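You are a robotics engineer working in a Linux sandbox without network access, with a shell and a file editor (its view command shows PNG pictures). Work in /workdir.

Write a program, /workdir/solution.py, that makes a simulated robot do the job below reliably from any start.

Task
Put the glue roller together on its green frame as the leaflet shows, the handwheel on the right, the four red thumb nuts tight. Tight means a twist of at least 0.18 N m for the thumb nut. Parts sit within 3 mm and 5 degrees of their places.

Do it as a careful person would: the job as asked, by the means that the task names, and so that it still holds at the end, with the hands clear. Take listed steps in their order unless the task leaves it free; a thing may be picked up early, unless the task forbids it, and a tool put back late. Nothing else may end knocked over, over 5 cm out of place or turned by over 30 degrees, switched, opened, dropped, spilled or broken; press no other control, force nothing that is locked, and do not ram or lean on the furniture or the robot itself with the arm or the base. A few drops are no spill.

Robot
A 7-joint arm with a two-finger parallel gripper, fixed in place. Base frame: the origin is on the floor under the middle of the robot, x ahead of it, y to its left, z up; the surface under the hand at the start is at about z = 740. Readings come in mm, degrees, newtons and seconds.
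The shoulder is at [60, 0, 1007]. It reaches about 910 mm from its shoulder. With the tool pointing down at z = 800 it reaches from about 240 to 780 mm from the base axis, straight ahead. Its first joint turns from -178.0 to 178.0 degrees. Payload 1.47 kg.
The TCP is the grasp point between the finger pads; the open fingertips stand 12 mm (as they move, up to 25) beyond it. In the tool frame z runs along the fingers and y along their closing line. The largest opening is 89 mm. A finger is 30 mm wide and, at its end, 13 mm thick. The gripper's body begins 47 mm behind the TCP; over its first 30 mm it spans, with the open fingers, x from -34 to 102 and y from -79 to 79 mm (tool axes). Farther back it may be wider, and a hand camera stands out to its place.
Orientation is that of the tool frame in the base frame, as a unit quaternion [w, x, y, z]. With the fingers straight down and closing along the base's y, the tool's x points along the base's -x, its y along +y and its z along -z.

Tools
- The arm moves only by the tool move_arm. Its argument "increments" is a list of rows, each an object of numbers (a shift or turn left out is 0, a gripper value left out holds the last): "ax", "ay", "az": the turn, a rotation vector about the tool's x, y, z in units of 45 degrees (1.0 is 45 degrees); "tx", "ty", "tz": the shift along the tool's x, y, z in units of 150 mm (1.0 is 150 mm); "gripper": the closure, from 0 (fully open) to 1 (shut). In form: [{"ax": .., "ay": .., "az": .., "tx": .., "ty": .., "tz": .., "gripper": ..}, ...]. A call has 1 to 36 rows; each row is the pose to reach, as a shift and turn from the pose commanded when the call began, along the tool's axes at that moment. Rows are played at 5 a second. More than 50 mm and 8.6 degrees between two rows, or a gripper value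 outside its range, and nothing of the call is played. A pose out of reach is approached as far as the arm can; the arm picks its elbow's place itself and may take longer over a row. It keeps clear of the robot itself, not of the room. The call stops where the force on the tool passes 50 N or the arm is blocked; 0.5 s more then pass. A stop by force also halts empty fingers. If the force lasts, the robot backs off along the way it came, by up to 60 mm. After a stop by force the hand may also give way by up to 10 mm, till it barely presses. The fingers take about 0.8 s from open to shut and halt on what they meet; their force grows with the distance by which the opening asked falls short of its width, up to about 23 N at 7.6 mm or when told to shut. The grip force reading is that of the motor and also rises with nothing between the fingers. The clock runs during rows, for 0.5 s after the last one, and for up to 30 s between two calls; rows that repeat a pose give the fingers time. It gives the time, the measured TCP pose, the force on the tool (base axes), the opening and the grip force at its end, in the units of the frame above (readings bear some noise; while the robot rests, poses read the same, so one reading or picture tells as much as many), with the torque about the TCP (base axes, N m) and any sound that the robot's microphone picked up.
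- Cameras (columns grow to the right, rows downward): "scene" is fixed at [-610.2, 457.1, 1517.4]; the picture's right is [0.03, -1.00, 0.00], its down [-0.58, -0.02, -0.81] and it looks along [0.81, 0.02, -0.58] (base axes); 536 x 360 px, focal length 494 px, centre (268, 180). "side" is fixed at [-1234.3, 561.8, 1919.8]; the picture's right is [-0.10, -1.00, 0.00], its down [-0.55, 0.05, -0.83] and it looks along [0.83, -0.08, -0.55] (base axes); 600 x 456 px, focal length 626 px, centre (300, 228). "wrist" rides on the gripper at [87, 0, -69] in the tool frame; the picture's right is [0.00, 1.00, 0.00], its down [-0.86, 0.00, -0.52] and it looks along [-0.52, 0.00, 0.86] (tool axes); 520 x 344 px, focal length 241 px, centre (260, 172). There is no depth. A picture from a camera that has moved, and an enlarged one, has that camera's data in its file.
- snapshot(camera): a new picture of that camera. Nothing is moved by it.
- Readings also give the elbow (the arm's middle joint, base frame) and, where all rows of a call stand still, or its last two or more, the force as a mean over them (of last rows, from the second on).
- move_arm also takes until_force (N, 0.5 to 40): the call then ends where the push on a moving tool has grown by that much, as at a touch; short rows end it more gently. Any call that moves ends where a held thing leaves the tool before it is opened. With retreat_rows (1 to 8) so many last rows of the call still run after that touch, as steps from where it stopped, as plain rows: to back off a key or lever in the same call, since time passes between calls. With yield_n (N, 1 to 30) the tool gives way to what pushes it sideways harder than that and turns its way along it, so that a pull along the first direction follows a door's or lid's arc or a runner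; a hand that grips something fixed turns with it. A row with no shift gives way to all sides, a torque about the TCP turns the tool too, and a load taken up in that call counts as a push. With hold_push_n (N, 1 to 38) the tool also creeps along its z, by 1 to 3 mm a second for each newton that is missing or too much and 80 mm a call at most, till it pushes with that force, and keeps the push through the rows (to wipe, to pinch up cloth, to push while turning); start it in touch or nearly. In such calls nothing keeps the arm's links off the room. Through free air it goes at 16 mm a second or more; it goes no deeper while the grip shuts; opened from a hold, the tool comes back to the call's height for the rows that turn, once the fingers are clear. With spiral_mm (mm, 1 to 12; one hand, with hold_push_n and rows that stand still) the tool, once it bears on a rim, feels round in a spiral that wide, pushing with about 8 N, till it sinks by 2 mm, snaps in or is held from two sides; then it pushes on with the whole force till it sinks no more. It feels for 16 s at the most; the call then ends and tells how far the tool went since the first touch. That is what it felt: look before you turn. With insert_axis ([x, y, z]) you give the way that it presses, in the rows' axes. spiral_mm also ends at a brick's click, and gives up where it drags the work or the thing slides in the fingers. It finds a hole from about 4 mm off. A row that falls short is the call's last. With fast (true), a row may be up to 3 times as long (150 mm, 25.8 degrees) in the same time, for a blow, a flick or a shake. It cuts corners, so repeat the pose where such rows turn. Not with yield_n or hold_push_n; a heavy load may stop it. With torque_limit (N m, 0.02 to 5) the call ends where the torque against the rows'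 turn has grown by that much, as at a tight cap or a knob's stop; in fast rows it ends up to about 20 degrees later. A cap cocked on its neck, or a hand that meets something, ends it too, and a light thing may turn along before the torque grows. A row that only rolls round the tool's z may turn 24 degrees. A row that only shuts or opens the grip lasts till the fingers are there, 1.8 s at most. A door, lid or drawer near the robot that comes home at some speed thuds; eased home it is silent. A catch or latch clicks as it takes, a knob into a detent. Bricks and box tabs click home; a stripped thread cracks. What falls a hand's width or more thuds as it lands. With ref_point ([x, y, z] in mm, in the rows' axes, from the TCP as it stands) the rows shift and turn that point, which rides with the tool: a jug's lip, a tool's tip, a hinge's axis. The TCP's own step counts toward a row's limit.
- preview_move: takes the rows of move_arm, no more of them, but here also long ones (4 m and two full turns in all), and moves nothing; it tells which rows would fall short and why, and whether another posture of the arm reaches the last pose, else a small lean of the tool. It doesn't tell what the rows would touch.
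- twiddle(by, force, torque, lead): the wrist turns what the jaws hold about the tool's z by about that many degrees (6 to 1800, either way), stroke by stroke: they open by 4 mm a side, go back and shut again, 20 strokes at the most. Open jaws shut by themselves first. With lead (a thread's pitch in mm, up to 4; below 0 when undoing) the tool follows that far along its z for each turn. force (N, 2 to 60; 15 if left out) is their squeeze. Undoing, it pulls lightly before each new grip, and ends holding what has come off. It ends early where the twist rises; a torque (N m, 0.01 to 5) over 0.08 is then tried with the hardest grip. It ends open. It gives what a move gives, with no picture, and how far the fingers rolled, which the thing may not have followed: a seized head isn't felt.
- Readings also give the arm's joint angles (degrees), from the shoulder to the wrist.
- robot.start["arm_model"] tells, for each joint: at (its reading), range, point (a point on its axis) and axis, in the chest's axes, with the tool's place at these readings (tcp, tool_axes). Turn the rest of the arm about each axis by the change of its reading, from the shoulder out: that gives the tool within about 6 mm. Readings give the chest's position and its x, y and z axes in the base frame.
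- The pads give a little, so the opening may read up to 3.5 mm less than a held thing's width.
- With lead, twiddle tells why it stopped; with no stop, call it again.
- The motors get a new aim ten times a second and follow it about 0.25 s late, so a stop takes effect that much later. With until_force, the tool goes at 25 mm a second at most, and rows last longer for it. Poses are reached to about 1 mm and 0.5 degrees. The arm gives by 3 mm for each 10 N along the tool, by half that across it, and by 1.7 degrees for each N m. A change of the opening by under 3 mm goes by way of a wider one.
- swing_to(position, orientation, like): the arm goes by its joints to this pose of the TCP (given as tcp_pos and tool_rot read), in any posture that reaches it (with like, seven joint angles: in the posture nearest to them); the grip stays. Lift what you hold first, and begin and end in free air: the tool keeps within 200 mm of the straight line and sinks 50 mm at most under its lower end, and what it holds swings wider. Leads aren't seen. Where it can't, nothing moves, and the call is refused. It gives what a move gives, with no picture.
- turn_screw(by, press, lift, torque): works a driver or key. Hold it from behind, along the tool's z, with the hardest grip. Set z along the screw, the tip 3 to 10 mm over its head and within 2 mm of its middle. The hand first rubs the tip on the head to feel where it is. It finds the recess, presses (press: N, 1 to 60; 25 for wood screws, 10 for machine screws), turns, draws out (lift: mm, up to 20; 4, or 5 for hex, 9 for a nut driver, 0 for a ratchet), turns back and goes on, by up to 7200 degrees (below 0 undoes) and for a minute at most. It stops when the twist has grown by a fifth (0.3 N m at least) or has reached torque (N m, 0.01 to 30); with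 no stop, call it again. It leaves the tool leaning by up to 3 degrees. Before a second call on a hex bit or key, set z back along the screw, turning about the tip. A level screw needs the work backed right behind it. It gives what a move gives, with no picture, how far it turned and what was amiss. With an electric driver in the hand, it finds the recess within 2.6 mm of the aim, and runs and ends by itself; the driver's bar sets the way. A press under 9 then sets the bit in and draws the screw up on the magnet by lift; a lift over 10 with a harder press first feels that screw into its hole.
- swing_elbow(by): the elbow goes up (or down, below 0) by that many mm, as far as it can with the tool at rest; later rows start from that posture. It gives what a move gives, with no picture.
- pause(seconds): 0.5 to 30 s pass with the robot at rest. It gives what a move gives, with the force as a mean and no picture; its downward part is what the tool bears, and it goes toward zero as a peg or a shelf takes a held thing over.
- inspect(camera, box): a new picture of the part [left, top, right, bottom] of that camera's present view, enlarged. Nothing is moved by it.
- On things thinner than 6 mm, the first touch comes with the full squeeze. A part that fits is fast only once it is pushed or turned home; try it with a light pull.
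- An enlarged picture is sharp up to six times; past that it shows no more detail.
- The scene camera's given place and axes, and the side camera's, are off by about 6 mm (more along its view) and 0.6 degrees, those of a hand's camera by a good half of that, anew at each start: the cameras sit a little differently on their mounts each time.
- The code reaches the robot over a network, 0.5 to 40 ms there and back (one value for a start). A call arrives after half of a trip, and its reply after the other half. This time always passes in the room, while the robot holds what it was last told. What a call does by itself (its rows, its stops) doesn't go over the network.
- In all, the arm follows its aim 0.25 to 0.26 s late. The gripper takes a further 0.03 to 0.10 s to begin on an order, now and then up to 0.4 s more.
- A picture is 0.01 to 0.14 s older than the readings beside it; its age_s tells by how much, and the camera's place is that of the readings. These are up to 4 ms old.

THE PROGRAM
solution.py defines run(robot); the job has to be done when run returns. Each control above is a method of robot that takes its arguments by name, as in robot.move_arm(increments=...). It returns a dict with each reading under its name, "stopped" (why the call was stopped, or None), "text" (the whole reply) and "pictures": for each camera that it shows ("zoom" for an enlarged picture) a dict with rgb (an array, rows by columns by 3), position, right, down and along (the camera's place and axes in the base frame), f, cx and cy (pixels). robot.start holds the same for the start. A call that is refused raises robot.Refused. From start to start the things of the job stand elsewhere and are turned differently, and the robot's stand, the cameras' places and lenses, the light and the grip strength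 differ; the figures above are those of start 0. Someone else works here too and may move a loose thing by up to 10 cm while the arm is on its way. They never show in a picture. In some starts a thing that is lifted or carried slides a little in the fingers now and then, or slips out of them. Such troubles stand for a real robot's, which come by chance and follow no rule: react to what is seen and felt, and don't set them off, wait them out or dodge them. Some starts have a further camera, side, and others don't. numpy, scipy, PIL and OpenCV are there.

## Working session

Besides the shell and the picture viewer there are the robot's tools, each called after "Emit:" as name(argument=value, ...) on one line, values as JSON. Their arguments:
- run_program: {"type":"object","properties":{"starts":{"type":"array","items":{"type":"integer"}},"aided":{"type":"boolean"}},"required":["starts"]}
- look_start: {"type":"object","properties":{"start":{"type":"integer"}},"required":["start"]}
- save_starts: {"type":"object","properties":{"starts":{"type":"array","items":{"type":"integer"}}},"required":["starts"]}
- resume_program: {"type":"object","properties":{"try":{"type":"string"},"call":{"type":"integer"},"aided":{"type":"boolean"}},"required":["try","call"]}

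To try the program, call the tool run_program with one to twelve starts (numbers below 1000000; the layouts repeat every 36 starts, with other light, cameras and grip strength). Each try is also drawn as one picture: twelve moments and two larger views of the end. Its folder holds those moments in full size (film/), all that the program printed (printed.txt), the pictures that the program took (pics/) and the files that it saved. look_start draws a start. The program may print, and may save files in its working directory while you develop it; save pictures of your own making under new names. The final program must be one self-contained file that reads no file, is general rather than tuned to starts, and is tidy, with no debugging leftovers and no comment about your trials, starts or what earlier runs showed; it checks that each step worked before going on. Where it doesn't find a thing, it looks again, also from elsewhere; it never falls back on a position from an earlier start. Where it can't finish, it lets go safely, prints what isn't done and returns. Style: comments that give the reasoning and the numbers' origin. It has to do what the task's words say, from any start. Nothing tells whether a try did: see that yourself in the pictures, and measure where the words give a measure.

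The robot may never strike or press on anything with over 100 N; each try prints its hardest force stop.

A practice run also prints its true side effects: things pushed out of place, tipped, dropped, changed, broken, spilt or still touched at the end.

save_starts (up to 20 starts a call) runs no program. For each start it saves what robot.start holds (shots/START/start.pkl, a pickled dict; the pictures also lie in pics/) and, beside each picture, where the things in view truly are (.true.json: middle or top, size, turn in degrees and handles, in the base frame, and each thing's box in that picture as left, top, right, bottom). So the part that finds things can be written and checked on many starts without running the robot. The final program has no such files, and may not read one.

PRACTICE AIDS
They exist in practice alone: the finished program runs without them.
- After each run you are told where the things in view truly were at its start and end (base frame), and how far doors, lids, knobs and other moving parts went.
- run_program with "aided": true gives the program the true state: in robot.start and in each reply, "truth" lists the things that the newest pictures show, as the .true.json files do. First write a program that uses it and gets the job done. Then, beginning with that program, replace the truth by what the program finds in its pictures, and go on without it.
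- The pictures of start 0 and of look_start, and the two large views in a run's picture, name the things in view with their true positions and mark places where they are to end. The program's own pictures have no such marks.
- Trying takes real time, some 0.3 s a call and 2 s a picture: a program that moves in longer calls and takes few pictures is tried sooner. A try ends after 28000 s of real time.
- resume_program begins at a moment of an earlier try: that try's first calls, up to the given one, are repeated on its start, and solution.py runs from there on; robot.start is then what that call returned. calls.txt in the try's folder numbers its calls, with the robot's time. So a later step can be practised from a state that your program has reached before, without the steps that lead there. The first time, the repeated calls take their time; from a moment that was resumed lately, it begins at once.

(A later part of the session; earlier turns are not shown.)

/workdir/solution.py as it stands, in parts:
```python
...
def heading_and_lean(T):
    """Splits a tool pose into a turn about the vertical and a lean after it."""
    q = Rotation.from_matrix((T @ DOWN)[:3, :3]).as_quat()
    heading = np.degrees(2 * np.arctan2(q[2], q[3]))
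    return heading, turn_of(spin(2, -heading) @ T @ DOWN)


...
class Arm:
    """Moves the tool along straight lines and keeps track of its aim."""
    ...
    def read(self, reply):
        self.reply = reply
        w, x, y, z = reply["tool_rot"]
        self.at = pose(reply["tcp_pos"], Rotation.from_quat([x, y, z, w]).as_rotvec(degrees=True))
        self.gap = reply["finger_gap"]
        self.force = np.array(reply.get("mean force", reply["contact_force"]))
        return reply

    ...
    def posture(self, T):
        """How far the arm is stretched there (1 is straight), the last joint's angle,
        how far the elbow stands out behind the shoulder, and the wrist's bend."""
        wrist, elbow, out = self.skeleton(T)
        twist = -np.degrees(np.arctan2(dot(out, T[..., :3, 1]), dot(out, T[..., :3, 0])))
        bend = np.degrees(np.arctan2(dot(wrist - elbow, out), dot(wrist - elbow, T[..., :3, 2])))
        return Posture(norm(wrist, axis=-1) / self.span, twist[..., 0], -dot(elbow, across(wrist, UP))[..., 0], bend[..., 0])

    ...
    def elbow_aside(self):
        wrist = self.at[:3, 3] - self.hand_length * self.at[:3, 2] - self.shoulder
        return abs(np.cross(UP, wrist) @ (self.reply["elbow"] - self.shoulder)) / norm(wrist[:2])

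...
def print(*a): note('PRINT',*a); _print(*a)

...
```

```bash
cd /workdir; cat src/65_survey.py
```

```text
# ---------------------------------------------------------------- finding things

SCAN_HEIGHT = 450    # of the camera: the fingertips then pass 40 over the leaflet
SCAN_STEP = 133      # a third of an enlarged picture, so each place is seen from several sides
LEAFLET_SLOPE, LEAFLET_HEIGHT = 3.3, 295  # it leans back by 17 degrees
GONE, FOUND, GOOD = .25, .55, .8  # agreement with the pictures: true things reach 0.8 to 0.95


def green_spot(view):
    """The score and place of the greenest patch with bench about it, within reach."""
    rgb = cv2.GaussianBlur(view.rgb, (0, 0), .8)
    spots = view.on_level(np.dstack(np.meshgrid(*map(np.arange, view.size))), BENCH_LEVEL + 50)
    reach = np.abs(norm(spots[..., :2], axis=2) - 620) < 330
    size = 70 * view.f / norm(view.eye - (400, 0, BENCH_LEVEL))
    green = colour_share(rgb, "green") * ramp(rgb.mean(-1), 105, 85) * reach
    score = cv2.GaussianBlur(green, (0, 0), size) * np.minimum(
        cv2.GaussianBlur(colour_share(rgb, "bench"), (0, 0), 2 * size), .3)
    best = np.unravel_index(score.argmax(), score.shape)
    return score[best], spots[best] - 50 * UP


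def refine(kind, T, views, others, tilted=False):
    """The pose near T that fits the pictures best, and its agreement with them.
    A middling fit may have caught on a neighbour's edge, so it is tried from beside
    too. The thing keeps its height and tilt, unless freeing them fits better."""
    shape = kind.shape
    views = [v for v in views if v.shows(place(T, [*shape.corners, shape.middle])).any()]

    def attempt(start, spread):
        reaches = (12, 12, 10, 8, 8, 6) * (spread is TUMBLED) + (6, 4, 3, 2, 1.5, 1, 1)
        P = fit(shape, start, views, reaches, spread, others)
        return (agreement(kind, P, views, others) or 0) - (.03 if kind is FEED else .08) * (spread is TUMBLED), P

    tries = [attempt(T, STANDING)]
    for shift in ((0, 6, 0), (0, -6, 0), (6, 0, 0), (-6, 0, 0)):
        if .4 < best_of(tries)[0] < GOOD:
            tries.append(attempt(T @ pose(shift), STANDING))
    flat = best_of(tries)[1]
    for dz, roll in ((0, 0), (-8, 0), (5, 18), (5, -18)) if tilted else ():
        if best_of(tries)[0] < GOOD or kind is FEED and not dz:  # it often lies aslant on other parts
            tries.append(attempt(raised(flat, dz) @ spin(0, roll), TUMBLED))
    return best_of(tries)


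def candidates(world, kind, views):
    """The best fits of a kind to pictures from above, as (agreement, thing)."""
    others, found, tried = world.bodies(), [], []
    parts = world.bodies(*(t for t in world.things if not t.kind.handles and kind.handles))  # a part may lie on a rest
    likely = [g for view in views for g in guesses(kind, view, world.level, world.on_top, view.silhouettes(parts))]
    for _, T in sorted(likely, key=lambda g: -g[0]):
        guess = Thing(kind, T)
        good = [t.middle for match, t in found if match > GOOD]
        if len(good) >= world.lacks(kind) or len(tried) >= 2 * world.lacks(kind) + 4:
            break
        # A place gets up to three tries, from the guesses of different pictures.
        if sum(norm(guess.middle - m) < 20 for m in tried + 3 * good) < 3 and not world.clashes(guess):
            tried.append(guess.middle)
            match, P = best_of([refine(kind, start, views, others, kind is FEED)
                                for start in (T, T @ spin(2, 180))[:1 + (kind is STEEL)]])
            found.append((match, Thing(kind, P)))
    return found


def search(world, views):
    """Adds the things that the world lacks and these pictures show standing.
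    Large things go first, so that small ones aren't seen in their details."""
    for group in ([RUBBER, STEEL, TROUGH, FEED, WIPER], [BRIDGE, SPACER], [BRASS, BLACK, NUT]):
        found = [f for kind in group if world.lacks(kind) for f in candidates(world, kind, views)]
        for match, thing in sorted(found, key=lambda f: -f[0]):
            if match > FOUND and world.lacks(thing.kind) and not world.clashes(thing):
                world.things.append(thing)


def add_rests(world, views):
    """A wooden rest is mostly hidden by its parts, but it must be right under them."""
    for kind, rest in REST_UNDER.items():
        lying = [t.T for t in world.loose() if t.kind is kind and t.T[2, 3] > world.level + kind.rest - 3]
        if lying:
            T = pose((*np.mean(lying, axis=0)[:2, 3], world.level), (0, 0, bearing(lying[0][:, 0])))
            world.things.append(Thing(rest, T))
    match, rest = best_of(candidates(world, FEED_REST, views))
    if match > FOUND:
        world.things.append(rest)


class Traces:
    """Where pictures show a kind's colour that nothing known accounts for.
    This finds a thing that has fallen, however and on whatever it lies."""

    def __init__(self, world, kind, views, but=None):
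        self.world, self.kind, self.others, self.maps = world, kind, world.bodies(but), []
        known = [t for t in [world.frame] + world.things if t is not but]
        for view in views:
            rgb, pixels = cv2.GaussianBlur(view.rgb, (0, 0), 1), np.dstack(np.meshgrid(*map(np.arange, view.size)))
            depth = np.full(pixels.shape[:2], 1e6, np.float32)
            for shape, T in view.fingers + self.others:
                covered = view.silhouettes([(shape, T)]) > 0
                if covered.any():
                    rays = np.array_split(view.rays(pixels[covered]) @ T[:3, :3], covered.sum() // 5000 + 1)
                    hits = np.concatenate([shape.first_hit(place(inv(T), view.eye), some_rays) for some_rays in rays])
                    depth[covered] = np.minimum(depth[covered], hits)
            # A colour proves nothing where a known thing, the leaflet or the floor may have it.
            on_top = world.on_top(view.on_level(pixels, world.level).reshape(-1, 3)).reshape(depth.shape)
            explained = np.where(on_top, colour_share(rgb, "bench"), depth > 1e5).astype(np.float32)
            for colour in {t.kind.colour for t in known}:
                covered = view.silhouettes([t.body for t in known if t.kind.colour == colour])
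                explained = np.maximum(explained, covered * colour_share(rgb, colour))
            share = colour_share(rgb, kind.colour)
            self.maps.append((view, share * (2 - cv2.dilate(explained, np.ones((5, 5)))) - 1, depth))

    def at(self, points, maps):
        """For each point, from -1 (the pictures show something else) through 0 (hidden) to 1."""
        total, count = np.zeros(points.shape[:-1]), np.ones(points.shape[:-1])
        for view, paint, depth in maps:
            uv = view.project(points).round().astype(int)
            inside = np.clip(uv, 0, view.size - 1)
            col, row = np.moveaxis(inside, -1, 0)
            shown = (uv == inside).all(-1) & (norm(points - view.eye, axis=-1) < depth[row, col] + 1)
            total += shown * paint[row, col]
            count += shown
        return np.where(points[..., 2] < self.world.level - 1, -1, total / count)

    def spots(self, most):
        """The strongest traces just above the bench or whatever stands on it."""
        world, grid = self.world, BENCH_GRID.reshape(-1, 3)
        F, heights = world.frame.T, np.zeros(BENCH_GRID.shape[:2])
        points = place(inv(F), np.vstack([t.skin for t in [world.frame] + world.things]))
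        np.maximum.at(heights, cells(points), points[:, 2])
        levels = np.arange(4, heights.max() + 30, 8)
        i, k = np.nonzero(world.on_top(place(F, grid))[:, None] & (levels < maximum_filter(heights, 9).reshape(-1, 1) + 30))
        points = place(F, grid[i] + levels[k, None] * UP)
        field = np.zeros((len(grid), len(levels)), np.float32)
        field[i, k] = np.maximum(self.at(points, self.maps), 0)
        blur = (3 + np.median(self.kind.shape.high - self.kind.shape.low) / 6) / CELL
        scores = gaussian_filter(field.reshape(*heights.shape, -1), (blur, blur, .5)).reshape(field.shape)[i, k]
        found = []
        while len(found) < most and scores.max() > .06:
            found.append(points[scores.argmax()])
            scores[norm((points - found[-1])[:, :2], axis=1) < self.kind.radius + 15] = 0
        return found

    def rough_poses(self, spot, maps, most):
        """Distinct poses near the spot that lie well within the traces: many
        random ones, each improved by ever smaller random steps."""
        kind, rng, tries = self.kind, np.random.default_rng(0), 12 * most
        points = rng.permutation(kind.shape.skin)[:70] - kind.shape.middle
        # The colour should fill the thing, and end a little way outside its box.
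        half = (kind.shape.high - kind.shape.low) / 2 + 6
        outside = rng.uniform(-1, 1, (70, 3))
        outside[np.arange(70), np.arange(70) % 3] = rng.choice(SIDES, 70)
        points, weights = np.vstack([points, outside * half]), np.repeat([1 / 70, -.7 / 70], 70)
        turns, spots = Rotation.random(tries, rng).as_matrix(), spot + rng.normal(0, 8, (tries, 3))
        scores = np.full(tries, -2.)
        for size in np.geomspace(1, .08, 150):
            new_turns = Rotation.from_rotvec(rng.normal(0, .3 * size, (tries, 3))).as_matrix() @ turns
            new_spots = spots + rng.normal(0, (3 + kind.radius / 8) * size, (tries, 3))
            new = self.at(points @ new_turns.transpose(0, 2, 1) + new_spots[:, None], maps) @ weights
            better = new > scores
            turns[better], spots[better], scores[better] = new_turns[better], new_spots[better], new[better]
        found = []
        for i in np.argsort(-scores):
            T = pose(spots[i], Rotation.from_matrix(turns[i]).as_rotvec(degrees=True)) @ pose(-kind.shape.middle)
            T = kind.rolled_upright(T)
            alike = np.array([place(T @ S, kind.shape.corners) for S in kind.symmetries])
            if all(norm(alike - place(P, kind.shape.corners), axis=2).mean(1).min() > 6 for P in found):
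                found.append(T)
        return found[:most]

    def best_pose(self, spot, most, believed=None, benefit=1):
        """How much of the pictures the best pose near the spot explains, and that pose.
        Lying flat on the bench has the benefit of the doubt, and so has a believed pose."""
        kind, shape, others, level = self.kind, self.kind.shape, self.others, self.world.level
        maps = sorted((m for m in self.maps if m[0].shows(spot[None])[0]), key=lambda m: norm(m[0].eye - spot))[:4]
        views = [m[0] for m in maps]
        poses = [] if believed is None else [(believed, benefit)]
        for start in self.rough_poses(spot, maps, most):
            T = kind.rolled_upright(fit(shape, start, views, (10, 8, 8, 6, 5, 4, 3, 2, 1.5, 1, 1), TUMBLED, others))
            poses.append((T, 1))
            flat = kind.squared(T)
            if norm(turn_of(inv(T) @ flat)) < 15 and abs(kind.lowest(T) - level) < 5:
                flat = raised(flat, level - kind.lowest(flat))
                poses.append((fit(shape, flat, views, (4, 3, 2, 1.5, 1, 1), STANDING, others), 1.05))
        scored = []
        for T, weight in poses:
            match = agreement(kind, T, views, others) or 0
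            scored.append((weight * max(evidence(shape, T, views, others), 1) * match, T))
        return best_of(scored)


class Surveyor(Hand):
    """Builds up the world from pictures and keeps it up to date."""

    def survey(self):
        self.find_frame()
        views = self.scan()
        self.map_leaflet()
        if self.calibrate() < .55:
            raise Failure("the green frame does not match its pictures")
        remount(views, self.mount)
        self.world.bench[:] = False
        self.map_bench(views)
        self.map_leaflet()
        search(self.world, views)
        add_rests(self.world, views)

    def overhead(self, spot, heading):
        """The pose that has the camera over the spot and looking down, shifted
        in or out as far as the arm needs to be at ease; None if that takes too much."""
        T = tool_pose((0, 0, 0), heading, (0, 28, 0))
        T[:3, 3] = spot + SCAN_HEIGHT * UP - (T @ CAMERA)[:3, 3]
        inward = (self.arm.shoulder - spot) * [1, 1, 0]
        for d in sorted(range(-200, 260, 20), key=abs):
            shifted = pose(inward / norm(inward) * d) @ T
            stretch, _, behind, _ = self.arm.posture(shifted)
            if self.arm.reaches(shifted) and stretch < .96 and behind < ELBOW_ROOM - 40:
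                return shifted
        return None

    def find_frame(self):
        arm = self.arm
        arm.go(raised(arm.aim, max(0, BENCH_LEVEL + 360 - arm.aim[2, 3])))
        for _ in range(3):
            cameras = [name for name in self.robot.start["pictures"] if name != "wrist"]
            spots = [green_spot(View(self.robot.snapshot(camera=name)["pictures"][name])) for name in cameras]
            for score, spot in sorted(spots, key=lambda s: -s[0]):
                station = self.overhead(spot, bearing(arm.shoulder - spot))
                if score < .03 or station is None:
                    continue
                arm.go(station)
                view = self.shoot(spot, 1)
                for _, T in guesses(FRAME, view, BENCH_LEVEL, lambda p: norm(p - spot[:2], axis=1) < 300,
                                    view.silhouettes([])):
                    match, T = refine(FRAME, T, [view], ())
                    if match > .3:
                        self.world = World(Thing(FRAME, T))
                        self.map_bench([view])
                        return
            # The arm itself may hide the frame: draw it in toward its base and look again.
            inward = pose((arm.shoulder - arm.aim[:3, 3]) * [.25, .25, 0]) @ arm.aim
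            if arm.reaches(inward):
                arm.go(inward)
        raise Failure("the green frame is nowhere to be seen")

    def map_bench(self, views):
        """Marks where the bench's blue shows; its extent gives the top's edges."""
        world = self.world
        for view in views:
            uv = view.project(place(world.frame.T, BENCH_GRID))
            world.bench |= ((uv > 0) & (uv < view.size - 1)).all(-1) & (colour_share(view.sample(uv), "bench") > .5)
        solid = cv2.morphologyEx(world.bench.astype(np.uint8), cv2.MORPH_OPEN, np.ones((3, 3)))
        columns, rows = solid.sum(0), solid.sum(1)
        xs, ys = BENCH_GRID[0, columns > columns.max() / 4, 0], BENCH_GRID[rows > rows.max() / 4, 0, 1]
        world.top = np.array([[xs.min(), xs.max()], [ys.min(), ys.max()]])
        # The bench may stand against a wall at its back and ends, 25 mm off.
        F = world.frame.T
        world.walls = [(sign * F[:3, axis], sign * (F[:3, axis] @ F[:3, 3] + world.top[axis, end]) + 22)
                       for axis, end, sign in ((0, 0, -1), (0, 1, 1), (1, 1, 1))]

    def scan(self, around=0, extent=np.inf):
        """Pictures of the bench from above, both ways from that x of the frame's."""
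        world, views = self.world, []
        F = world.frame.T
        for way in SIDES:
            for x in itertools.count(around + SCAN_STEP * (way > 0), way * SCAN_STEP):
                (left, right), (near, far) = world.top
                if abs(x - around) > extent or not left < x + way * 20 < right:
                    break
                x = np.clip(x, left + 120, right - 120)
                station = self.overhead(place(F, (x, .65 * near + .35 * far, 0)), bearing(-F[:3, 1]))
                if station is None:
                    break
                self.travel(station)
                self.open_wide()
                pair = [self.shoot(place(F, (x, near + share * (far - near), 0)), 2.2) for share in (.24, .78)]
                self.map_bench(pair)
                views += pair
        return views

    def map_leaflet(self):
        """The leaflet is what covers a long stretch of the bench's back."""
        xs, ys = BENCH_GRID[0, :, 0], BENCH_GRID[:, 0, 1]
        (left, right), (_, far) = self.world.top
        rows = np.flatnonzero(ys < far - 8)[::-1]
        front = median_filter(ys[rows][self.world.bench[rows].argmax(0)], 31)
        covered = binary_opening((front < far - 50) & (xs > left) & (xs < right), np.ones(40))
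        self.world.leaflet = np.where(covered, front, 1e4)
        self.world.clutter = place(self.world.frame.T, np.reshape(
            [(x, y + z / LEAFLET_SLOPE, z) for x, y in zip(xs[covered], front[covered])
             for z in [*range(0, LEAFLET_HEIGHT, 6), LEAFLET_HEIGHT]], (-1, 3)))

    def calibrate(self):
        """Fits the frame, and with it the camera's true seat on the hand, to
        views from several sides. Views from near and far tell a shift of the
        camera from a turn. Returns how well the frame agrees with them."""
        frame, views = self.world.frame, []
        toward = bearing(self.arm.shoulder - frame.middle)
        whole, left, right = (0, -15, 70), (-85, 0, 144), (85, 0, 144)
        far = [(whole, 0, 85, 330), (whole, -115, 55, 330), (whole, 0, 58, 330), (whole, 115, 55, 330)]
        near = [(right, 115, 60, 190), (left, 115, 60, 190), (left, -70, 60, 190), (right, -70, 60, 190)]
        for shots, rough in ((far, (24, 24, 20, 20, 16, 16, 12, 10)), (near, ())):
            for target, side, elevation, distance in shots:
                target = place(frame.T, target)
                options = [T for T in self.stations(target, elevation, distance, 0)
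                           if self.world.space().free(self.boxes(), T, 15)]
                if options:
                    self.travel(min(options, key=lambda T: abs(wrap(heading_and_lean(T)[0] - toward - side))))
                    views.append(self.shoot(target, 1.5))
            tries = []
            # The camera may sit a centimetre off; from there the fit can catch on the wrong edges.
            for shift in 7 * np.vstack([np.zeros(3), np.eye(3), -np.eye(3)]):
                if best_of(tries)[0] < GOOD - .1:
                    remount(views, self.mount @ pose(shift))
                    T, mount = fit(FRAME.shape, frame.T, views, rough + (8, 6, 5, 4, 3, 2, 2, 1.5, 1, 1),
                                   (20, 20, 10, .05, .05, 20), mount=self.mount @ pose(shift))
                    tries.append((agreement(FRAME, T, views) or 0, (T, mount)))
            match, (frame.T, self.mount) = best_of(tries)
            note('calibrated', match, len(tries), d6(self.mount), self.world.level)
        # The pictures tell the height to about 2 mm. Within that, the given one is the better.
        if abs(self.world.level - BENCH_LEVEL) < 3:
            frame.T, self.mount = fit(FRAME.shape, raised(frame.T, BENCH_LEVEL - self.world.level), views,
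                                      (4, 3, 2, 1.5, 1, 1), (20, 20, .01, .05, .05, 20), mount=self.mount)
            note('levelled', agreement(FRAME, frame.T, views), d6(self.mount), self.world.level)
        return match

    def check_around(self, target):
        """Looks whether the loose things round one are still where they were."""
        world, view = self.world, self.shoot(target.middle, 1)
        gone = []
        for thing in world.loose(target):
            others = world.bodies(thing)
            if norm((thing.middle - target.middle)[:2]) < 200 and view.shows(thing.skin, others).mean() > .6:
                shape = thing.kind.shape
                seen = fit(shape, thing.T, [view], (3, 2), (2, 2, .1, .1, .1, 2), others)
                match = agreement(thing.kind, seen, [view], others)
                if match is not None and match < GONE:
                    note('gone', thing.kind.name, match); keep(view, [thing.body], 'gone', others)
                    gone.append(thing)
        if gone:
            raise Lost(gone, f"the {gone[0].kind.name} is no longer where it was seen")

    def examine(self, thing, least=GOOD - .1):
        """Measures where a thing lies from close by, from above and at a slant."""
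        world, kind, others = self.world, thing.kind, self.world.bodies(thing)
        points = np.vstack([thing.skin + d for d in ring((0, 0), 12, 4) @ np.eye(3)[:2]]) if thing.strayed else thing.skin
        views = [self.look_at(points, 85, thing)]
        views.append(self.look_at(points, 58, thing, views))
        match, T = refine(kind, thing.T, views, others, tilted=True)
        if thing.strayed or match < GOOD:
            views.append(self.look_at(points, 55, thing, views))
            record('stray', self, thing, views)
            _, T = Traces(world, kind, views, thing).best_pose(
                thing.middle, 30, refine(kind, T, views, others)[1], 1.05 if thing.strayed else 1.25)
            match = agreement(kind, T, views, others) or 0
        note('examined', kind.name, d6(inv(thing.T) @ T), match, len(views), d6(inv(world.frame.T) @ T), kind.turns(T)); keep(views[1], [(thing.kind.shape, T)], 'examine', others)
        if match < least:
            raise Lost([thing], f"the {kind.name} is not where it was seen")
        thing.T = raised(T, max(world.level - kind.lowest(T), 0))
        thing.examined, thing.strayed = True, False
        if kind is FEED:  # small parts may peep out from under it
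            search(world, views[:1])

    def find(self, kinds, near, fallen=True):
        """Looks for things of these kinds round a spot, then all over the bench, then again
        from other places: each time for standing ones first, then for any trace of their colour."""
        world, x = self.world, place(inv(self.world.frame.T), near)[0]
        allowed = {kind: world.lacks(kind) - n for kind, n in Counter(kinds).items()}
        rounds = (x, SCAN_STEP + 1, 1, GOOD - .1), (x, np.inf, 2, GOOD - .1), (x + SCAN_STEP / 2, np.inf, 4, FOUND)
        for around, extent, looks, least in rounds[:2 + fallen]:
            views, known = self.scan(around, extent), list(world.things)
            record('scan', self, kinds, views)
            search(world, views)
            for thing in world.loose(*known) if fallen else ():
                self.confirm(thing, least)
            for kind, n in allowed.items():
                if fallen and world.lacks(kind) > n:
                    traces = Traces(world, kind, views)
                    suspects = sorted((traces.best_pose(spot, 8) for spot in traces.spots(6)), key=lambda s: -s[0])
                    note('suspects', [(round(m), d6(inv(world.frame.T) @ T)[:3]) for m, T in suspects])
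                    for _, T in suspects[:looks]:
                        if world.lacks(kind) > n:
                            world.things.append(Thing(kind, T))
                            self.confirm(world.things[-1], least)
            if all(world.lacks(kind) <= n for kind, n in allowed.items()):
                return

    def confirm(self, thing, least):
        """Keeps a supposed thing in the world only if a close look bears it out."""
        thing.strayed = True
        try:
            self.examine(thing, least)
        except Lost:
            return self.world.things.remove(thing)
        for other in self.world.touching(thing, 3):  # it may have pushed these
            other.examined, other.strayed = False, True
```

```bash
cd /workdir; cat src/80_job.py src/20_models.py dev/hook.py
```

```text
# ---------------------------------------------------------------- the job

class Job(Fitter):
    """Works through the leaflet, and puts right what goes wrong on the way."""

    def do(self, step):
        trouble, troubles = None, 0
        for _ in range(60):
            try:
                if trouble:
                    self.recover(trouble)
                    trouble = None
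                if self.advance(step):
                    return
            except (Trouble, self.robot.Refused) as new:
                print(f"{step.kind.name}: {new}")
                trouble, troubles = new, troubles + (4 if isinstance(new, NoRoom) else 1)
                if troubles >= 12:
                    break
        raise Failure(f"the {step.kind.name} could not be fitted")

    def advance(self, step):
        """One look or move toward a step; returns whether it is done."""
        world, kind = self.world, step.kind
        self.unwind()
        parts = [t for t in world.loose() if t.kind is kind]
        if not parts:
            self.find([kind], self.uncovered)
            if not any(t.kind is kind for t in world.loose()):
                raise Failure(f"no {kind.name} is to be seen")
            return False
        for thing in parts:
            if step.is_over_seat(thing, world) and (kind is NUT or not thing.examined):
                thing.home = self.check_seat(step, thing) if kind is not NUT else self.screw_on(step, thing)
                return thing.home
        unsure = [t for t in world.loose() if t.strayed]
        if unsure or not any(t.examined for t in parts):
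            self.examine(min(unsure or parts, key=lambda t: t.kind.turns(t.T)))
            return False
        plan, to_seat = plan_step(self.arm, world, step)
        if not plan.thing.examined:
            self.examine(plan.thing)
            return False
        note('plan', plan.thing.kind.name, 'seat' if to_seat else 'aside', plan.cost, plan.play, plan.grip.width)
        origin = plan.thing.middle
        if not plan.grip.width:
            self.drag(plan)
        elif to_seat:
            self.take(plan)
            self.insert(step, plan.goal)
        else:
            self.take(plan)
            self.set_down(plan.goal)
        if plan.thing.kind is FEED:
            self.look_under(origin)
        return False

    def look_under(self, spot):
        """The feed table may have hidden small parts, and those it lay on may have shifted."""
        world = self.world
        self.uncovered = spot
        under = [t for t in world.loose() if norm((t.middle - spot)[:2]) < FEED.radius + 15 and t.kind.radius < 25]
        world.things = [t for t in world.things if t not in under]
        if any(map(world.lacks, PARTS)):
            self.find([kind for kind in PARTS for _ in range(world.lacks(kind))], spot, fallen=False)

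    def screw_on(self, step, nut):
        if not nut.examined:
            self.check_seat(step, nut)
        nut.examined = False
        twist = self.tighten(nut)
        if not self.check_seat(step, nut) or twist < TIGHT:
            raise Trouble(f"a thumb nut is not down and tight; it bore {twist:.2f} N m")
        return True

    def recover(self, trouble):
        """Draws back, frees the hand, and finds what has gone astray."""
        arm, world, thing = self.arm, self.world, self.held
        lost = [t for t in getattr(trouble, "things", []) if t in world.things]
        near = lost[0].middle if lost else arm.at[:3, 3]
        world.things = [t for t in world.things if t not in lost]
        if thing and not self.holding():
            thing.T, self.held = arm.at @ self.hold, None
            for other in world.loose():  # it may have struck these
                if norm((other.middle - thing.middle)[:2]) < thing.kind.radius + other.kind.radius + 50:
                    other.examined, other.strayed = False, True
            if not any(step.kind is thing.kind and step.is_over_seat(thing, world) for step in STEPS):
                world.things.remove(thing)
                lost.append(thing)
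        if arm.at[2, 3] < world.level + CRUISE + 60:
            self.shift(40 * UP, stride=3, until_force=15)
        if self.held:
            self.put_away()
        if lost:
            self.find([t.kind for t in lost], near)

    def put_away(self):
        """Sets the held thing down, as it is held, in a free place."""
        arm, world, thing = self.arm, self.world, self.held
        space, boxes = world.space(thing), hand_boxes(self.width, RELEASE_PLAY)
        for goals in [goals for turns in range(3) for goals in free_places(arm, world, thing, turns)]:
            tools = np.array([goal @ inv(self.hold) for goal in goals])
            costs = posture_costs(arm, tools)
            for i in np.argsort(costs)[:np.isfinite(costs).sum()]:
                if space.lift_needed(boxes, tools[i], 1.5) < 4:
                    return self.set_down(goals[i])
        self.set_down(thing.T)

    def stand_clear(self):
        """Frees the hand, if it still holds something, and takes it up out of the way."""
        try:
            if self.holding():
                self.put_away()
            self.held = None
            if self.world:
                for T in self.way_out(self.arm.aim, self.world.space()):
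                    self.arm.go(T, stride=15)
                self.open_wide()
        except (Failure, self.robot.Refused) as trouble:
            print(f"Could not take the hand clear: {trouble}")


def run(robot):
    job, todo = Job(robot), list(STEPS)
    try:
        job.survey()
        job.uncovered = job.world.frame.middle
        while todo:
            note('==', todo[0].kind.name, job.arm.reply['time'])
            job.do(todo[0])
            todo.pop(0)
        # Tightening one nut may have eased the other on its bridge bar.
        twists = [job.tighten(t) for t in job.world.things if t.kind is NUT]
        print("The glue roller is together; the thumb nuts bore", ", ".join(f"{t:.2f}" for t in twists), "N m.")
    except (Failure, robot.Refused) as trouble:
        print(f"Stopped: {trouble}. Not done:", ", ".join(s.kind.name for s in todo) or "the nuts' last check")
    job.stand_clear()
# ---------------------------------------------------------------- the things
# Sizes were measured in close-up pictures. A standing thing's origin is the
# middle of its underside; a roller's is the middle of its barrel. The frame's
# x runs to the right as seen from its label, its y to the back.

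SIDES = (-1, 1)


def frame_shape():
    solids = [box(108, (-112, 56), (0, 12))]
    for a in SIDES:
        solids += [box((79 * a, 91 * a), 47, (12, 29)),                          # sill
                   rod((42 * a, -80), 8, (12, 64)), rod((42 * a, -80), 9, (64, 66)),
                   rod((42 * a, -80), 3.8, (66, 71.5)),                          # column, cap and pin
                   box((69 * a, 74 * a), 12, (12, 17)),                          # trough's end stop
                   box((72 * a, 79 * a), (21, 25.2), (41, 67)),                  # wiper's slot
                   box((72 * a, 79 * a), (31.8, 36), (41, 67))]
        for b in SIDES:
            solids += [box((79.1 * a, 90.9 * a), (12.5 * b, 47 * b), (29, 144)),  # post
                       rod((85 * a, 33 * b), 3, (144, 169)),                     # stud
                       box((37 * a, 53 * a), (30 * b, 34.6 * b), (12, 17))]      # trough's side stop
    return Shape(solids, step=3)


def block_shape(height, notch_below, notch_above):
    """H in plan, to slide between two posts; a notch takes a roller's shaft."""
    low, high = 5.5 * notch_below, height - 5.5 * notch_above
    solids = [box(6.5, 11.9, (low, high))]
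    for a in SIDES:
        solids.append(box((6.5 * a, 9.8 * a), 16.9, (low, high)))
        for span in [(0, low)] * notch_below + [(high, height)] * notch_above:
            solids.append(box(6.5, (6.5 * a, 11.9 * a), span))
            solids += [box((6.5 * b, 9.8 * b), (6.5 * a, 16.9 * a), span) for b in SIDES]
    return Shape(solids, step=1.5)


def roller_shape(wheel):
    solids = [rod((0, 0), 22, (-55.5, 55.5), 0), rod((0, 0), 5, (-101, 112 if wheel else 101), 0)]
    solids += [rod((0, 0), 8, (63.2 * a, 73.1 * a), 0) for a in SIDES]
    return Shape(solids + [rod((0, 0), 25.6, (111.7, 125), 0)] * wheel, step=2.5)


def trough_shape():
    walls = [s for a in SIDES for s in (box(67.7, (26.9 * a, 28.7 * a), (2, 28)),
                                        box((65.9 * a, 67.7 * a), 26.9, (2, 28)))]
    return Shape([box(67.7, 28.7, (0, 2))] + walls, step=2.5, rounded=True)


def drilled(solids, spots, radius, thickness):
    holes = [(x, y, z, radius, up) for x, y in spots for z, up in ((0, -1), (thickness, 1))]
    return Shape(solids, holes)


def rest_shape(x, y, rail_x, rail_y, rail_top):
    rails = [box(rail_x, (rail_y[0] * a, rail_y[1] * a), (7.7, rail_top)) for a in SIDES]
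    return Shape([box(x, y, (0, 7.7))] + rails, step=3)


def cradle_shape():
    forks = [box((80 * a, 90 * a), 14, (7.7, 33)) for a in SIDES]
    forks += [box((80 * a, 90 * a), (6 * b, 14 * b), (33, 41)) for a in SIDES for b in SIDES]
    return Shape([box(100, 26, (0, 7.7))] + forks, step=3)


class Kind:
    """What is known of one sort of thing.
    handles: pairs of faces to grip, each as (pose, width, half length, heights);
        the fingers close along that pose's y
    period: the turn about its z after which it looks the same
    two_way: it is the same upside down
    rest: the height of its origin above the bench as it is laid out
    balance: the x of its centre of mass"""

    def __init__(self, name, count, colour, shape, handles=(), period=180, two_way=False, rest=0, balance=0):
        self.name, self.count, self.colour, self.shape, self.handles = name, count, colour, shape, handles
        self.period, self.rest, self.rolls = period, rest, handles is BARREL
        self.centre = np.array([balance, 0, shape.middle[2]])
        self.radius = norm((shape.high - shape.low)[:2]) / 2
        self.symmetries = [spin(2, a) for a in range(0, 360, period)]
        if two_way:
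            self.symmetries += [S @ about(shape.middle, spin(0, 180)) for S in self.symmetries]

    @cached_property
    def sides(self):
        """The thing's poses as it lies on the bench with each of its sides down."""
        flat = spin(2, 15 * (self.period == 30))  # a nut lies on a flat, not on a corner
        turns = ((0, 0, 0), (180, 0, 0), (90, 0, 0), (-90, 0, 0), (0, 90, 0), (0, -90, 0))[:1 if self.rolls else 6]
        found = []
        for R in (pose(turn=turn) @ flat @ S for turn in turns for S in self.symmetries):
            if all(norm(R[2, :3] - T[2, :3]) > .3 for T in found):
                x, y, _ = place(R, self.shape.middle)
                found.append(pose((-x, -y, -self.lowest(R))) @ R)
        return found

    def lowest(self, T):
        return place(T, self.shape.skin)[:, 2].min()

    def rolled_upright(self, T):
        """A roller is the same at any turn about its axis; its z is kept up."""
        return T @ spin(0, np.degrees(np.arctan2(-T[2, 1], T[2, 2])) * self.rolls)

    def squared(self, T):
        """The pose turned by the least to lie flat on a side, with its lowest point kept."""
        up = T[:3, :3] @ max((side[2, :3] for side in self.sides), key=lambda up: up @ T[2, :3])
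        flat = about(place(T, self.shape.middle), pose(turn=Rotation.align_vectors(UP, up)[0].as_rotvec(degrees=True))) @ T
        return raised(flat, self.lowest(T) - self.lowest(flat))

    def turns(self, T):
        """How many quarter turns, each about a line that the fingers can close
        along, it takes to set the thing upright from T."""
        up = T[2, :3]
        if self.rolls or any(S[2, 2] * up[2] > .7 for S in self.symmetries):
            return 0
        level = any(abs(H[2, 1]) < .1 and abs(H[:3, 1] @ up) < .7 for H, *_ in self.handles)
        return 1 if level and abs(up[2]) <= .7 else 2


def block_kind(name, colour, height, notch_below, notch_above):
    heights = (2 * notch_below, height - 2 * notch_above)
    return Kind(name, 2, colour, block_shape(height, notch_below, notch_above),
                [(ALONG_X, 20, 17, heights), (ALONG_Y, 34, 10, (0, height)),
                 (raised(ALONG_Z, height / 2), height, 10, (-17, 17))],
                two_way=notch_below and notch_above)


ALONG_X, ALONG_Y, ALONG_Z = spin(2, 90), np.eye(4), spin(0, 90)
BARREL = [(ALONG_Y, 44, 55.5, (0, 0))]
FRAME = Kind("frame", 1, "green", frame_shape(), period=360)
BRASS = block_kind("brass bearing block", "brass", 20, False, True)
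SPACER = block_kind("white spacer block", "metal", 74, True, True)
BLACK = block_kind("black bearing block", "black", 22, True, False)
TROUGH = Kind("glue trough", 1, "metal", trough_shape(),
              [(ALONG_Y, 58, 68, (0, 28)), (raised(ALONG_Z, 14), 28, 64, (-28, 28))]
              + [(pose((0, 28 * a, 0)), 2, 64, (4, 28)) for a in SIDES])
STEEL = Kind("steel glue roller", 1, "steel", roller_shape(True), BARREL, period=360, rest=38, balance=12)
RUBBER = Kind("rubber roller", 1, "black", roller_shape(False), BARREL, rest=38)
FEED = Kind("feed table", 1, "metal", drilled(
    [box(65.6, 26.9, (0, 6))] + [box((54.5 * a, 65.6 * a), 26.9, (6, 20)) for a in SIDES],
    [(-42, 0), (42, 0)], 4.7, 6),
    [(ALONG_Y, 54, 66, (0, 6)), (raised(ALONG_Z, 3), 6, 50, (-27, 27))]
    + [(pose((60 * a, 0, 0)) @ ALONG_X, 11, 27, (8, 20)) for a in SIDES], rest=12)
WIPER = Kind("orange wiper bar", 1, "orange", Shape([box(78, 2.8, (0, 34))]),
             [(ALONG_Y, 6, 78, (0, 34)), (raised(ALONG_Z, 17), 34, 78, (-3, 3))], two_way=True, rest=8)
BRIDGE = Kind("bridge bar", 2, "metal", drilled([box(9.9, 46.9, (0, 9))], [(0, -33), (0, 33)], 4.05, 9),
              [(ALONG_X, 20, 47, (0, 9)), (raised(ALONG_X @ ALONG_Z, 4.5), 9, 47, (-10, 10))], two_way=True, rest=16.7)
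NUT = Kind("thumb nut", 4, "red",
           Shape([rod((0, 0), 13.55, (5, 17), sides=12), rod((0, 0), 6, (0, 5))],
                 [(0, 0, 17, 3.35, 1), (0, 0, 0, 3.35, -1)], step=1.5),
           [(spin(2, a), 26.2, 3.5, (5, 17)) for a in range(15, 180, 30)]
           + [(raised(ALONG_Z, 8.5), 17, 4, (-4, 4))], period=30)
PARTS = [BRASS, TROUGH, STEEL, FEED, WIPER, SPACER, RUBBER, BLACK, BRIDGE, NUT]
CRADLE = Kind("roller cradle", 2, "wood", cradle_shape())
FEED_REST = Kind("feed table's rest", 1, "wood", rest_shape(40, 70, 30, (21, 29), 16.5))
REST_UNDER = {STEEL: CRADLE, RUBBER: CRADLE,
              WIPER: Kind("wiper bar's stand", 1, "wood", rest_shape(70, 18, 50, (3, 10), 15)),
              BRIDGE: Kind("bridge bars' rest", 1, "wood", rest_shape(50, 52, 42, (16, 24), 16.7))}

# ---------------------------------------------------------------- the hand

OPENING = 88.8
CAMERA = pose((87, 0, -69)) @ spin(1, -31.2) @ spin(2, 90)  # in the tool frame
FOCAL = 241


def tip_depth(gap):
    """How far the fingertips stand beyond the TCP: they swing on 51 mm links."""
    return np.sqrt(51 ** 2 - (gap / 2 - 9) ** 2) - 25.7


def finger_boxes(gap, play=0):
    """The room that the fingers take as they open from gap by play a side."""
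    tip, inner, outer = max(tip_depth(gap), tip_depth(gap + 2 * play)), gap / 2, gap / 2 + play
    return [b for a in SIDES for b in (
        spans(15.5, (inner * a, (outer + 8.5) * a), (tip - 41, tip)),            # pad and its plate
        spans(7.5, (inner * a, (outer + 15) * a), (tip - 45, tip - 8)),          # backing
        spans(14, (min(inner + 5, 22) * a, (outer + 20) * a), (-50, tip - 41)),  # link
        spans(10, (inner * a, (outer + 36) * a), (-60, tip - 46)))]              # heel


BODY_BOXES = [spans(25.5, 51, (-75, -46.5)), spans(29, 53, (-100, -72)), spans(40, 55, (-260, -100)),
              spans(7, 87, (-92, -43)),                                          # outer knuckles
              spans((72, 111), 19, (-102, -62)), spans((25, 85), 8, (-135, -92)),  # camera, its arm
              spans((-56, -28), 22, (-130, -80))]                                # cable box


@lru_cache(None)
def hand_boxes(gap, play=0):
    return np.array(finger_boxes(gap, play) + BODY_BOXES)


@lru_cache(16)
def fingers_shape(gap):
    """The fingers as the wrist camera sees them, with a millimetre to spare."""
    return Shape([box(*(b + [-1, 1])) for b in finger_boxes(gap)], step=20)


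import pickle,time
np.set_printoptions(suppress=True,precision=2,linewidth=200)
KINDS={k.name:k for k in PARTS}
def true_pose(t):
    k=KINDS[t['name']]; return pose(t['centre'],(0,0,t['yaw']))@pose(-k.shape.middle)
WOODEN_RESTS=[CRADLE,REST_UNDER[WIPER],REST_UNDER[BRIDGE],FEED_REST]
def true_world(truth,F):
    W=World(Thing(FRAME,F))
    for t in truth:
        if t['name'] in KINDS: W.things.append(Thing(KINDS[t['name']],true_pose(t)))
    for k,p in zip([0,0,1,2,3],[(-280,-80),(-280,5),(0,120),(360,100),(400,-45)]): W.things.append(Thing(WOODEN_RESTS[k],F@pose((*p,0))))
    W.clutter=place(F,[(x,158+z*.305,z) for x in range(-575,-140,5) for z in range(0,295,5)])
    W.walls=[(F[:3,1],F[:3,1]@F[:3,3]+295),(F[:3,0],F[:3,0]@F[:3,3]+726)]
    W.top=np.array([[-620,640],[-160,270.]])
    return W
def frame_of(truth):
    w=[t for t in truth if t['name']=='orange wiper bar'][0]
    return pose([*w['centre'][:2],740],(0,0,w['yaw']))@pose((0,-120,0))
NPIC=[0]
def keep(view,items,name,others=()):
    im=np.ascontiguousarray(np.clip(view.rgb/view.balance,0,255).astype('uint8'))
    for sh,T in items:
        P=place(T,sh.points[sh.edges_seen(place(inv(T),view.eye),900)]); P=P[view.shows(P,others)]
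        for q in view.project(P): cv2.circle(im,(int(round(q[0]*8)),int(round(q[1]*8))),5,(255,0,255),-1,cv2.LINE_AA,3)
    cv2.imwrite(f'v{NPIC[0]:03d}_{name}.jpg',im[...,::-1]); note('#v',NPIC[0]); NPIC[0]+=1
def d6(T): return np.r_[T[:3,3],turn_of(T)].round(1).tolist()
def note(*a): print('  ',*[round(float(x),2) if isinstance(x,(float,np.floating)) else x for x in a])
_go=Arm.go
def _go2(self,goal,**o):
    a=self.aim.copy()
    try: return _go(self,goal,**o)
    except Trouble as e:
        note('GO FAILED',str(e),'from',a[:3,3],heading_and_lean(a),'to',goal[:3,3],heading_and_lean(goal),'posture',self.posture(goal),'at',self.at[:3,3],heading_and_lean(self.at),self.reply['joint angles'],self.force,self.gap); raise
Arm.go=_go2

_read=Arm.read; STAT=dict(aside=0,swings=0,back=0)
def _read2(self,reply):
    r=_read(self,reply)
    if hasattr(self,'span'):
        STAT['aside']=max(STAT['aside'],round(self.elbow_aside())); STAT['back']=max(STAT['back'],round(float(self.posture(self.at).behind)))
        t=reply.get('text','')
        for l in t.split('\n'):
            if any(w in l.lower() for w in ('sound','heard','thud','crack','click')) and not l.startswith('truth'): note('SOUND',l[:150])
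        if reply.get('stopped') and 'as much as was asked' not in reply['stopped'] and 'push' not in reply['stopped'] and 'touch' not in reply['stopped'] and 'twist' not in reply['stopped']: note('STOP',reply['stopped'][:170],'gap',self.gap,self.at[:3,3])
    return r
Arm.read=_read2
_re=Arm.raise_elbow
def _re2(self):
    a=self.elbow_aside(); _re(self)
    if a>70: STAT['swings']+=1; note('elbow',a,'->',self.elbow_aside())
Arm.raise_elbow=_re2
_survey=Surveyor.survey
def _survey2(self):
    _survey(self); note('found',len(self.world.things),'lacks',[k.name for k in PARTS if self.world.lacks(k)],d6(self.mount))
Surveyor.survey=_survey2
_find=Surveyor.find
def _find2(self,kinds,near,**o):
    old=list(self.world.things); _find(self,kinds,near,**o)
    note('FIND',[k.name for k in kinds],'->',[(t.kind.name,d6(inv(self.world.frame.T)@t.T)) for t in self.world.things if t not in old])
Surveyor.find=_find2
_run=run
LOG=[]
def note(*a):
    s=' '.join(str(round(float(x),2) if isinstance(x,(float,np.floating)) else x) for x in a); LOG.append(s)
    with open('log.txt','a') as f: f.write(s+'\n')
_print=print
def print(*a): note('PRINT',*a); _print(*a)

import io,os
ALLK={k.name:k for k in PARTS+[FRAME]+WOODEN_RESTS}
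def dump_state(job,path):
    W=job.world; th=lambda t:{**t.__dict__,'kind':t.kind.name}
    pickle.dump(dict(frame=th(W.frame),things=[th(t) for t in W.things],world={k:v for k,v in W.__dict__.items() if k not in('frame','things')},
        job={k:v for k,v in job.__dict__.items() if k in('mount','balance','uncovered')},arm={k:v for k,v in job.arm.__dict__.items() if k not in('robot','reply')}),open(path,'wb'))
def load_state(job,path):
    S=pickle.load(open(path,'rb'))
    def th(d):
        t=Thing(ALLK[d['kind']],d['T']); t.__dict__.update({**d,'kind':t.kind}); return t
    job.world=World(th(S['frame'])); job.world.things=[th(d) for d in S['things']]; job.world.__dict__.update(S['world']); job.__dict__.update(S['job']); job.arm.__dict__.update(S['arm'])
NREC=[0]
def record(tag,job,what,views):
    W=job.world; th=lambda t:{**t.__dict__,'kind':t.kind.name}
    vs=[{**{k:v for k,v in w.__dict__.items() if k not in('rgb','maps','fingers')},'rgb':cv2.imencode('.png',np.clip(w.rgb/w.balance+.5,0,255).astype('uint8'))[1],'fingers':[(round(w.gap),T) for _,T in w.fingers]} for w in views]
    pickle.dump(dict(frame=th(W.frame),things=[th(t) for t in W.things],world={k:v for k,v in W.__dict__.items() if k not in('frame','things')},
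        what=W.things.index(what) if isinstance(what,Thing) else [k.name for k in what],views=vs,at=job.arm.at,hold=job.hold,width=getattr(job,'width',0),truth=job.robot.truth),open(f'rec{NREC[0]:03d}_{tag}.pkl','wb'))
    note('#v rec',NREC[0]); NREC[0]+=1
_shoot=Hand.shoot
def _shoot2(self,*a,**k):
    v=_shoot(self,*a,**k); v.gap=self.arm.gap; return v
Hand.shoot=_shoot2
class Timed:
    def __init__(s,r): s.r=r; s.t=Counter(); s.n=Counter(); s.start=r.start; s.truth=None; s.Refused=r.Refused
    def __getattr__(s,k):
        def f(**a):
            t=time.time()
            try:
                r=getattr(s.r,k)(**a)
                if k=='inspect': s.truth=r.get('truth')
                return r
            finally: s.t[k]+=time.time()-t; s.n[k]+=1
        return f
_do=Job.do; SKIP=[0]
def _do2(self,step):
    i=STEPS.index(step)
    if i<SKIP[0]: return
    dump_state(self,f'state{i}.pkl'); note('checkpoint',i,'call',sum(self.robot.n.values()),'real',round(time.time()-T0)); return _do(self,step)
Job.do=_do2
T0=time.time()
def run(robot):
    robot=Timed(robot)
    if 'RESUME' in globals():
        path,SKIP[0],start=RESUME; robot.start={**pickle.load(open(f'/workdir/shots/{start%36}/start.pkl','rb')),**{k:v for k,v in robot.start.items() if k!='pictures'}}
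        Surveyor.survey=lambda self:load_state(self,f'/workdir/{path}/state{SKIP[0]}.pkl')
    try: _run(robot)
    finally: _print(STAT,round(time.time()-T0),{k:(robot.n[k],round(v)) for k,v in robot.t.items()})
_sw=Arm.swing_to
def _sw2(self,T):
    note('swing from',self.reply['joint angles'],self.at[:3,3]); _sw(self,T); note('swung to',self.reply['joint angles'],self.at[:3,3],T[:3,3],self.reply['stopped'])
Arm.swing_to=_sw2
```

```bash
cd /workdir; cat > /tmp/j.py <<'E'
import pickle,numpy as np
exec(open('solution.py').read())
class R: pass
for s in range(36):
    S=pickle.load(open(f'shots/{s}/start.pkl','rb'))
    r=R(); r.start=S; a=Arm(r)
    print(s,np.round(S['joint angles']),np.round(S['tcp_pos']),round(heading_and_lean(a.at)[0]),np.round(a.posture(a.at)),round(a.elbow_aside()))
E
cd /tmp && cd /workdir && python3 /tmp/j.py; for s in 121 122 129; do dev/L 028_start$s 260 | head -8; done
```

```text
0 [  66.  -19.    0.  117.    0.   82. -114.] [ 215.  346. 1084.] 0 [   1. -114.   34.   92.] 1
1 [  62.  -23.    1.  108.    0.   95. -117.] [ 215.  308. 1158.] 0 [   1. -117.   58.  106.] 2
2 [  45.  -13.    0.   99.    0.   94. -135.] [ 338.  282. 1161.] 0 [   1. -135.    9.  106.] 0
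3 [  83.  -41.  -44.  115.  -28.   97. -137.] [ 398.   85. 1114.] 0 [   1. -166.   62.   98.] 169
4 [  62.  -18.    0.  116.    0.   82. -118.] [ 237.  343. 1085.] 0 [   1. -117.   27.   92.] 0
5 [  34.    1.    2.   87.   -0.   91. -143.] [ 441.  285. 1138.] 0 [   1. -143.  -65.  103.] 1
6 [-40. -11.   9. 114.   2.  78. 148.] [ 426. -210. 1060.] 0 [  1. 150.  -9.  88.] 9
7 [  40.  -12.   -3.  109.   -1.   84. -142.] [ 391.  248. 1096.] 0 [   1. -143.    0.   94.] 3
8 [  42.  -10.    3.  100.    0.   90. -135.] [ 356.  296. 1136.] 0 [   1. -135.   -9.  101.] 2
9 [  95.  -21.  -56.  100.  -17.   92. -140.] [ 446.  172. 1132.] 0 [   1. -156.  -12.  101.] 89
10 [  69.  -15.    0.  114.    0.   81. -111.] [ 203.  374. 1081.] 0 [   1. -111.   13.   92.] 1
11 [  83.  -52.  -47.  114.  -36.  103. -140.] [ 407.    6. 1110.] 0 [   1. -179.   63.   98.] 211
12 [  80.  -44.  -42.  111.  -28.  103. -140.] [ 389.   50. 1144.] 0 [   1. -171.   71.  104.] 175
13 [  73.  -23.    0.  115.    0.   87. -107.] [ 164.  342. 1111.] 0 [   1. -107.   53.   97.] 1
14 [-44. -15.  28. 105.   7.  88. 163.] [ 459.  -75. 1123.] 0 [  1. 169.   5.  99.] 37
15 [  22.    3.    8.   84.   -0.   93. -149.] [ 476.  242. 1144.] 0 [   1. -150.  -72.  105.] 1
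16 [  40.   -4.    0.   96.    0.   88. -139.] [ 403.  295. 1124.] 0 [   1. -139.  -40.  100.] 3
17 [  42.  -21.    0.  107.    0.   94. -138.] [ 323.  241. 1152.] 0 [   1. -138.   47.  105.] 1
18 [-62.   1.  -0.  86.   0.  93. 118.] [ 282. -418. 1147.] 0 [  1. 118. -65. 105.] 0
19 [  71.  -19.  -34.  107.  -11.   89. -141.] [ 407.  191. 1123.] 0 [   1. -151.   15.   99.] 58
20 [  76.  -48.  -44.  123.  -31.   94. -140.] [ 389.   43. 1078.] 0 [   1. -173.   79.   92.] 192
21 [  63.  -24.    0.  117.    0.   86. -117.] [ 219.  316. 1104.] 0 [   1. -117.   57.   96.] 1
22 [-61.  -6.   0.  98.   0.  88. 119.] [ 277. -387. 1120.] 0 [  1. 119. -30.  99.] 2
23 [  37.   -5.    0.  106.    0.   79. -143.] [ 419.  274. 1067.] 0 [   1. -143.  -37.   90.] 0
24 [  71.  -44.  -46.  104.  -32.  107. -156.] [ 407.  -62. 1160.] 0 [  1. 170.  50. 106.] 181
25 [  84.  -36.  -51.  101.  -28.  102. -148.] [ 440.   34. 1155.] 0 [   1. -175.   24.  105.] 147
26 [  56.  -25.  -15.  109.   -6.   95. -139.] [ 341.  192. 1154.] 0 [   1. -146.   62.  105.] 42
27 [  30.   -2.    0.   96.    0.   86. -150.] [ 464.  230. 1107.] 0 [   1. -150.  -50.   97.] 2
28 [ 90.   5.   1.  83.  -0.  91. -88.] [  47.  494. 1134.] 0 [  1. -89. -84. 103.] 2
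29 [  64.  -33.  -24.  116.  -13.   94. -138.] [ 344.  146. 1134.] 0 [   1. -153.   85.  103.] 87
30 [  59.   -4.    2.   99.    0.   85. -119.] [ 283.  399. 1104.] 0 [   1. -119.  -42.   96.] 0
31 [  78.   -5.    0.   94.    0.   90. -102.] [ 153.  437. 1136.] 0 [   1. -102.  -36.  102.] 0
32 [  83.  -25.  -43.  102.  -17.   97. -139.] [ 407.  156. 1155.] 0 [   1. -156.   25.  105.] 95
33 [  84.  -37.  -53.  109.  -29.   95. -145.] [ 444.   54. 1110.] 0 [   1. -172.   24.   97.] 157
34 [  44.  -12.   -8.  109.   -2.   83. -143.] [ 396.  242. 1095.] 0 [   1. -144.   -0.   94.] 7
35 [  70.  -30.  -30.  110.  -15.   97. -138.] [ 363.  146. 1151.] 0 [   1. -154.   66.  105.] 95
GO FAILED the arm fell short of a pose from [ 389.7 -39.8 1121.7] ((0.0), ([ 0., -0., 0.])) to [ 315.98 298.61 1088.23] ((229.39), ([ 0., 28., -0.])) posture Posture(stretch=(0.51), twist=(0.), behind=(119.81), bend=(56.69)) at [ 358.5 106.8 1107. ] ((98.97), 
PRINT Stopped: the arm fell short of a pose. Not done: brass, brass, glue trough, steel glue roller, feed table, orange wiper bar, white spacer block, white spacer block, rubber roller, black, black, bridge bar, bridge bar, thumb nut, thumb nut, thumb nut, thu
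GO FAILED the arm was stopped: no headway from [ 462.65 -57.8 1100.05] ((0.0), ([ 0., -0., 0.])) to [ 253.11 377.32 1088.23] ((242.89), ([-0., 28., 0.])) posture Posture(stretch=(0.55), twist=(0.), behind=(88.92), bend=(54.98)) at [ 381.6 110.5 1093.5] ((93.82
PRINT Stopped: the arm was stopped: no headway. Not done: brass, brass, glue trough, steel glue roller, feed table, orange wiper bar, white spacer block, white spacer block, rubber roller, black, black, bridge bar, bridge bar, thumb nut, thumb nut, thumb nut, 
GO FAILED the arm was stopped: no headway from [ 444.05 -62.5 1099.7 ] ((0.0), ([ 0., -0., 0.])) to [ 325.42 315.98 1088.23] ((229.97), ([ 0., 28., -0.])) posture Posture(stretch=(0.53), twist=(0.), behind=(100.33), bend=(55.51)) at [ 399.7 77.6 1095.8] ((85.6
PRINT Stopped: the arm was stopped: no headway. Not done: brass, brass, glue trough, steel glue roller, feed table, orange wiper bar, white spacer block, white spacer block, rubber roller, black, black, bridge bar, bridge bar, thumb nut, thumb nut, thumb nut, 
```

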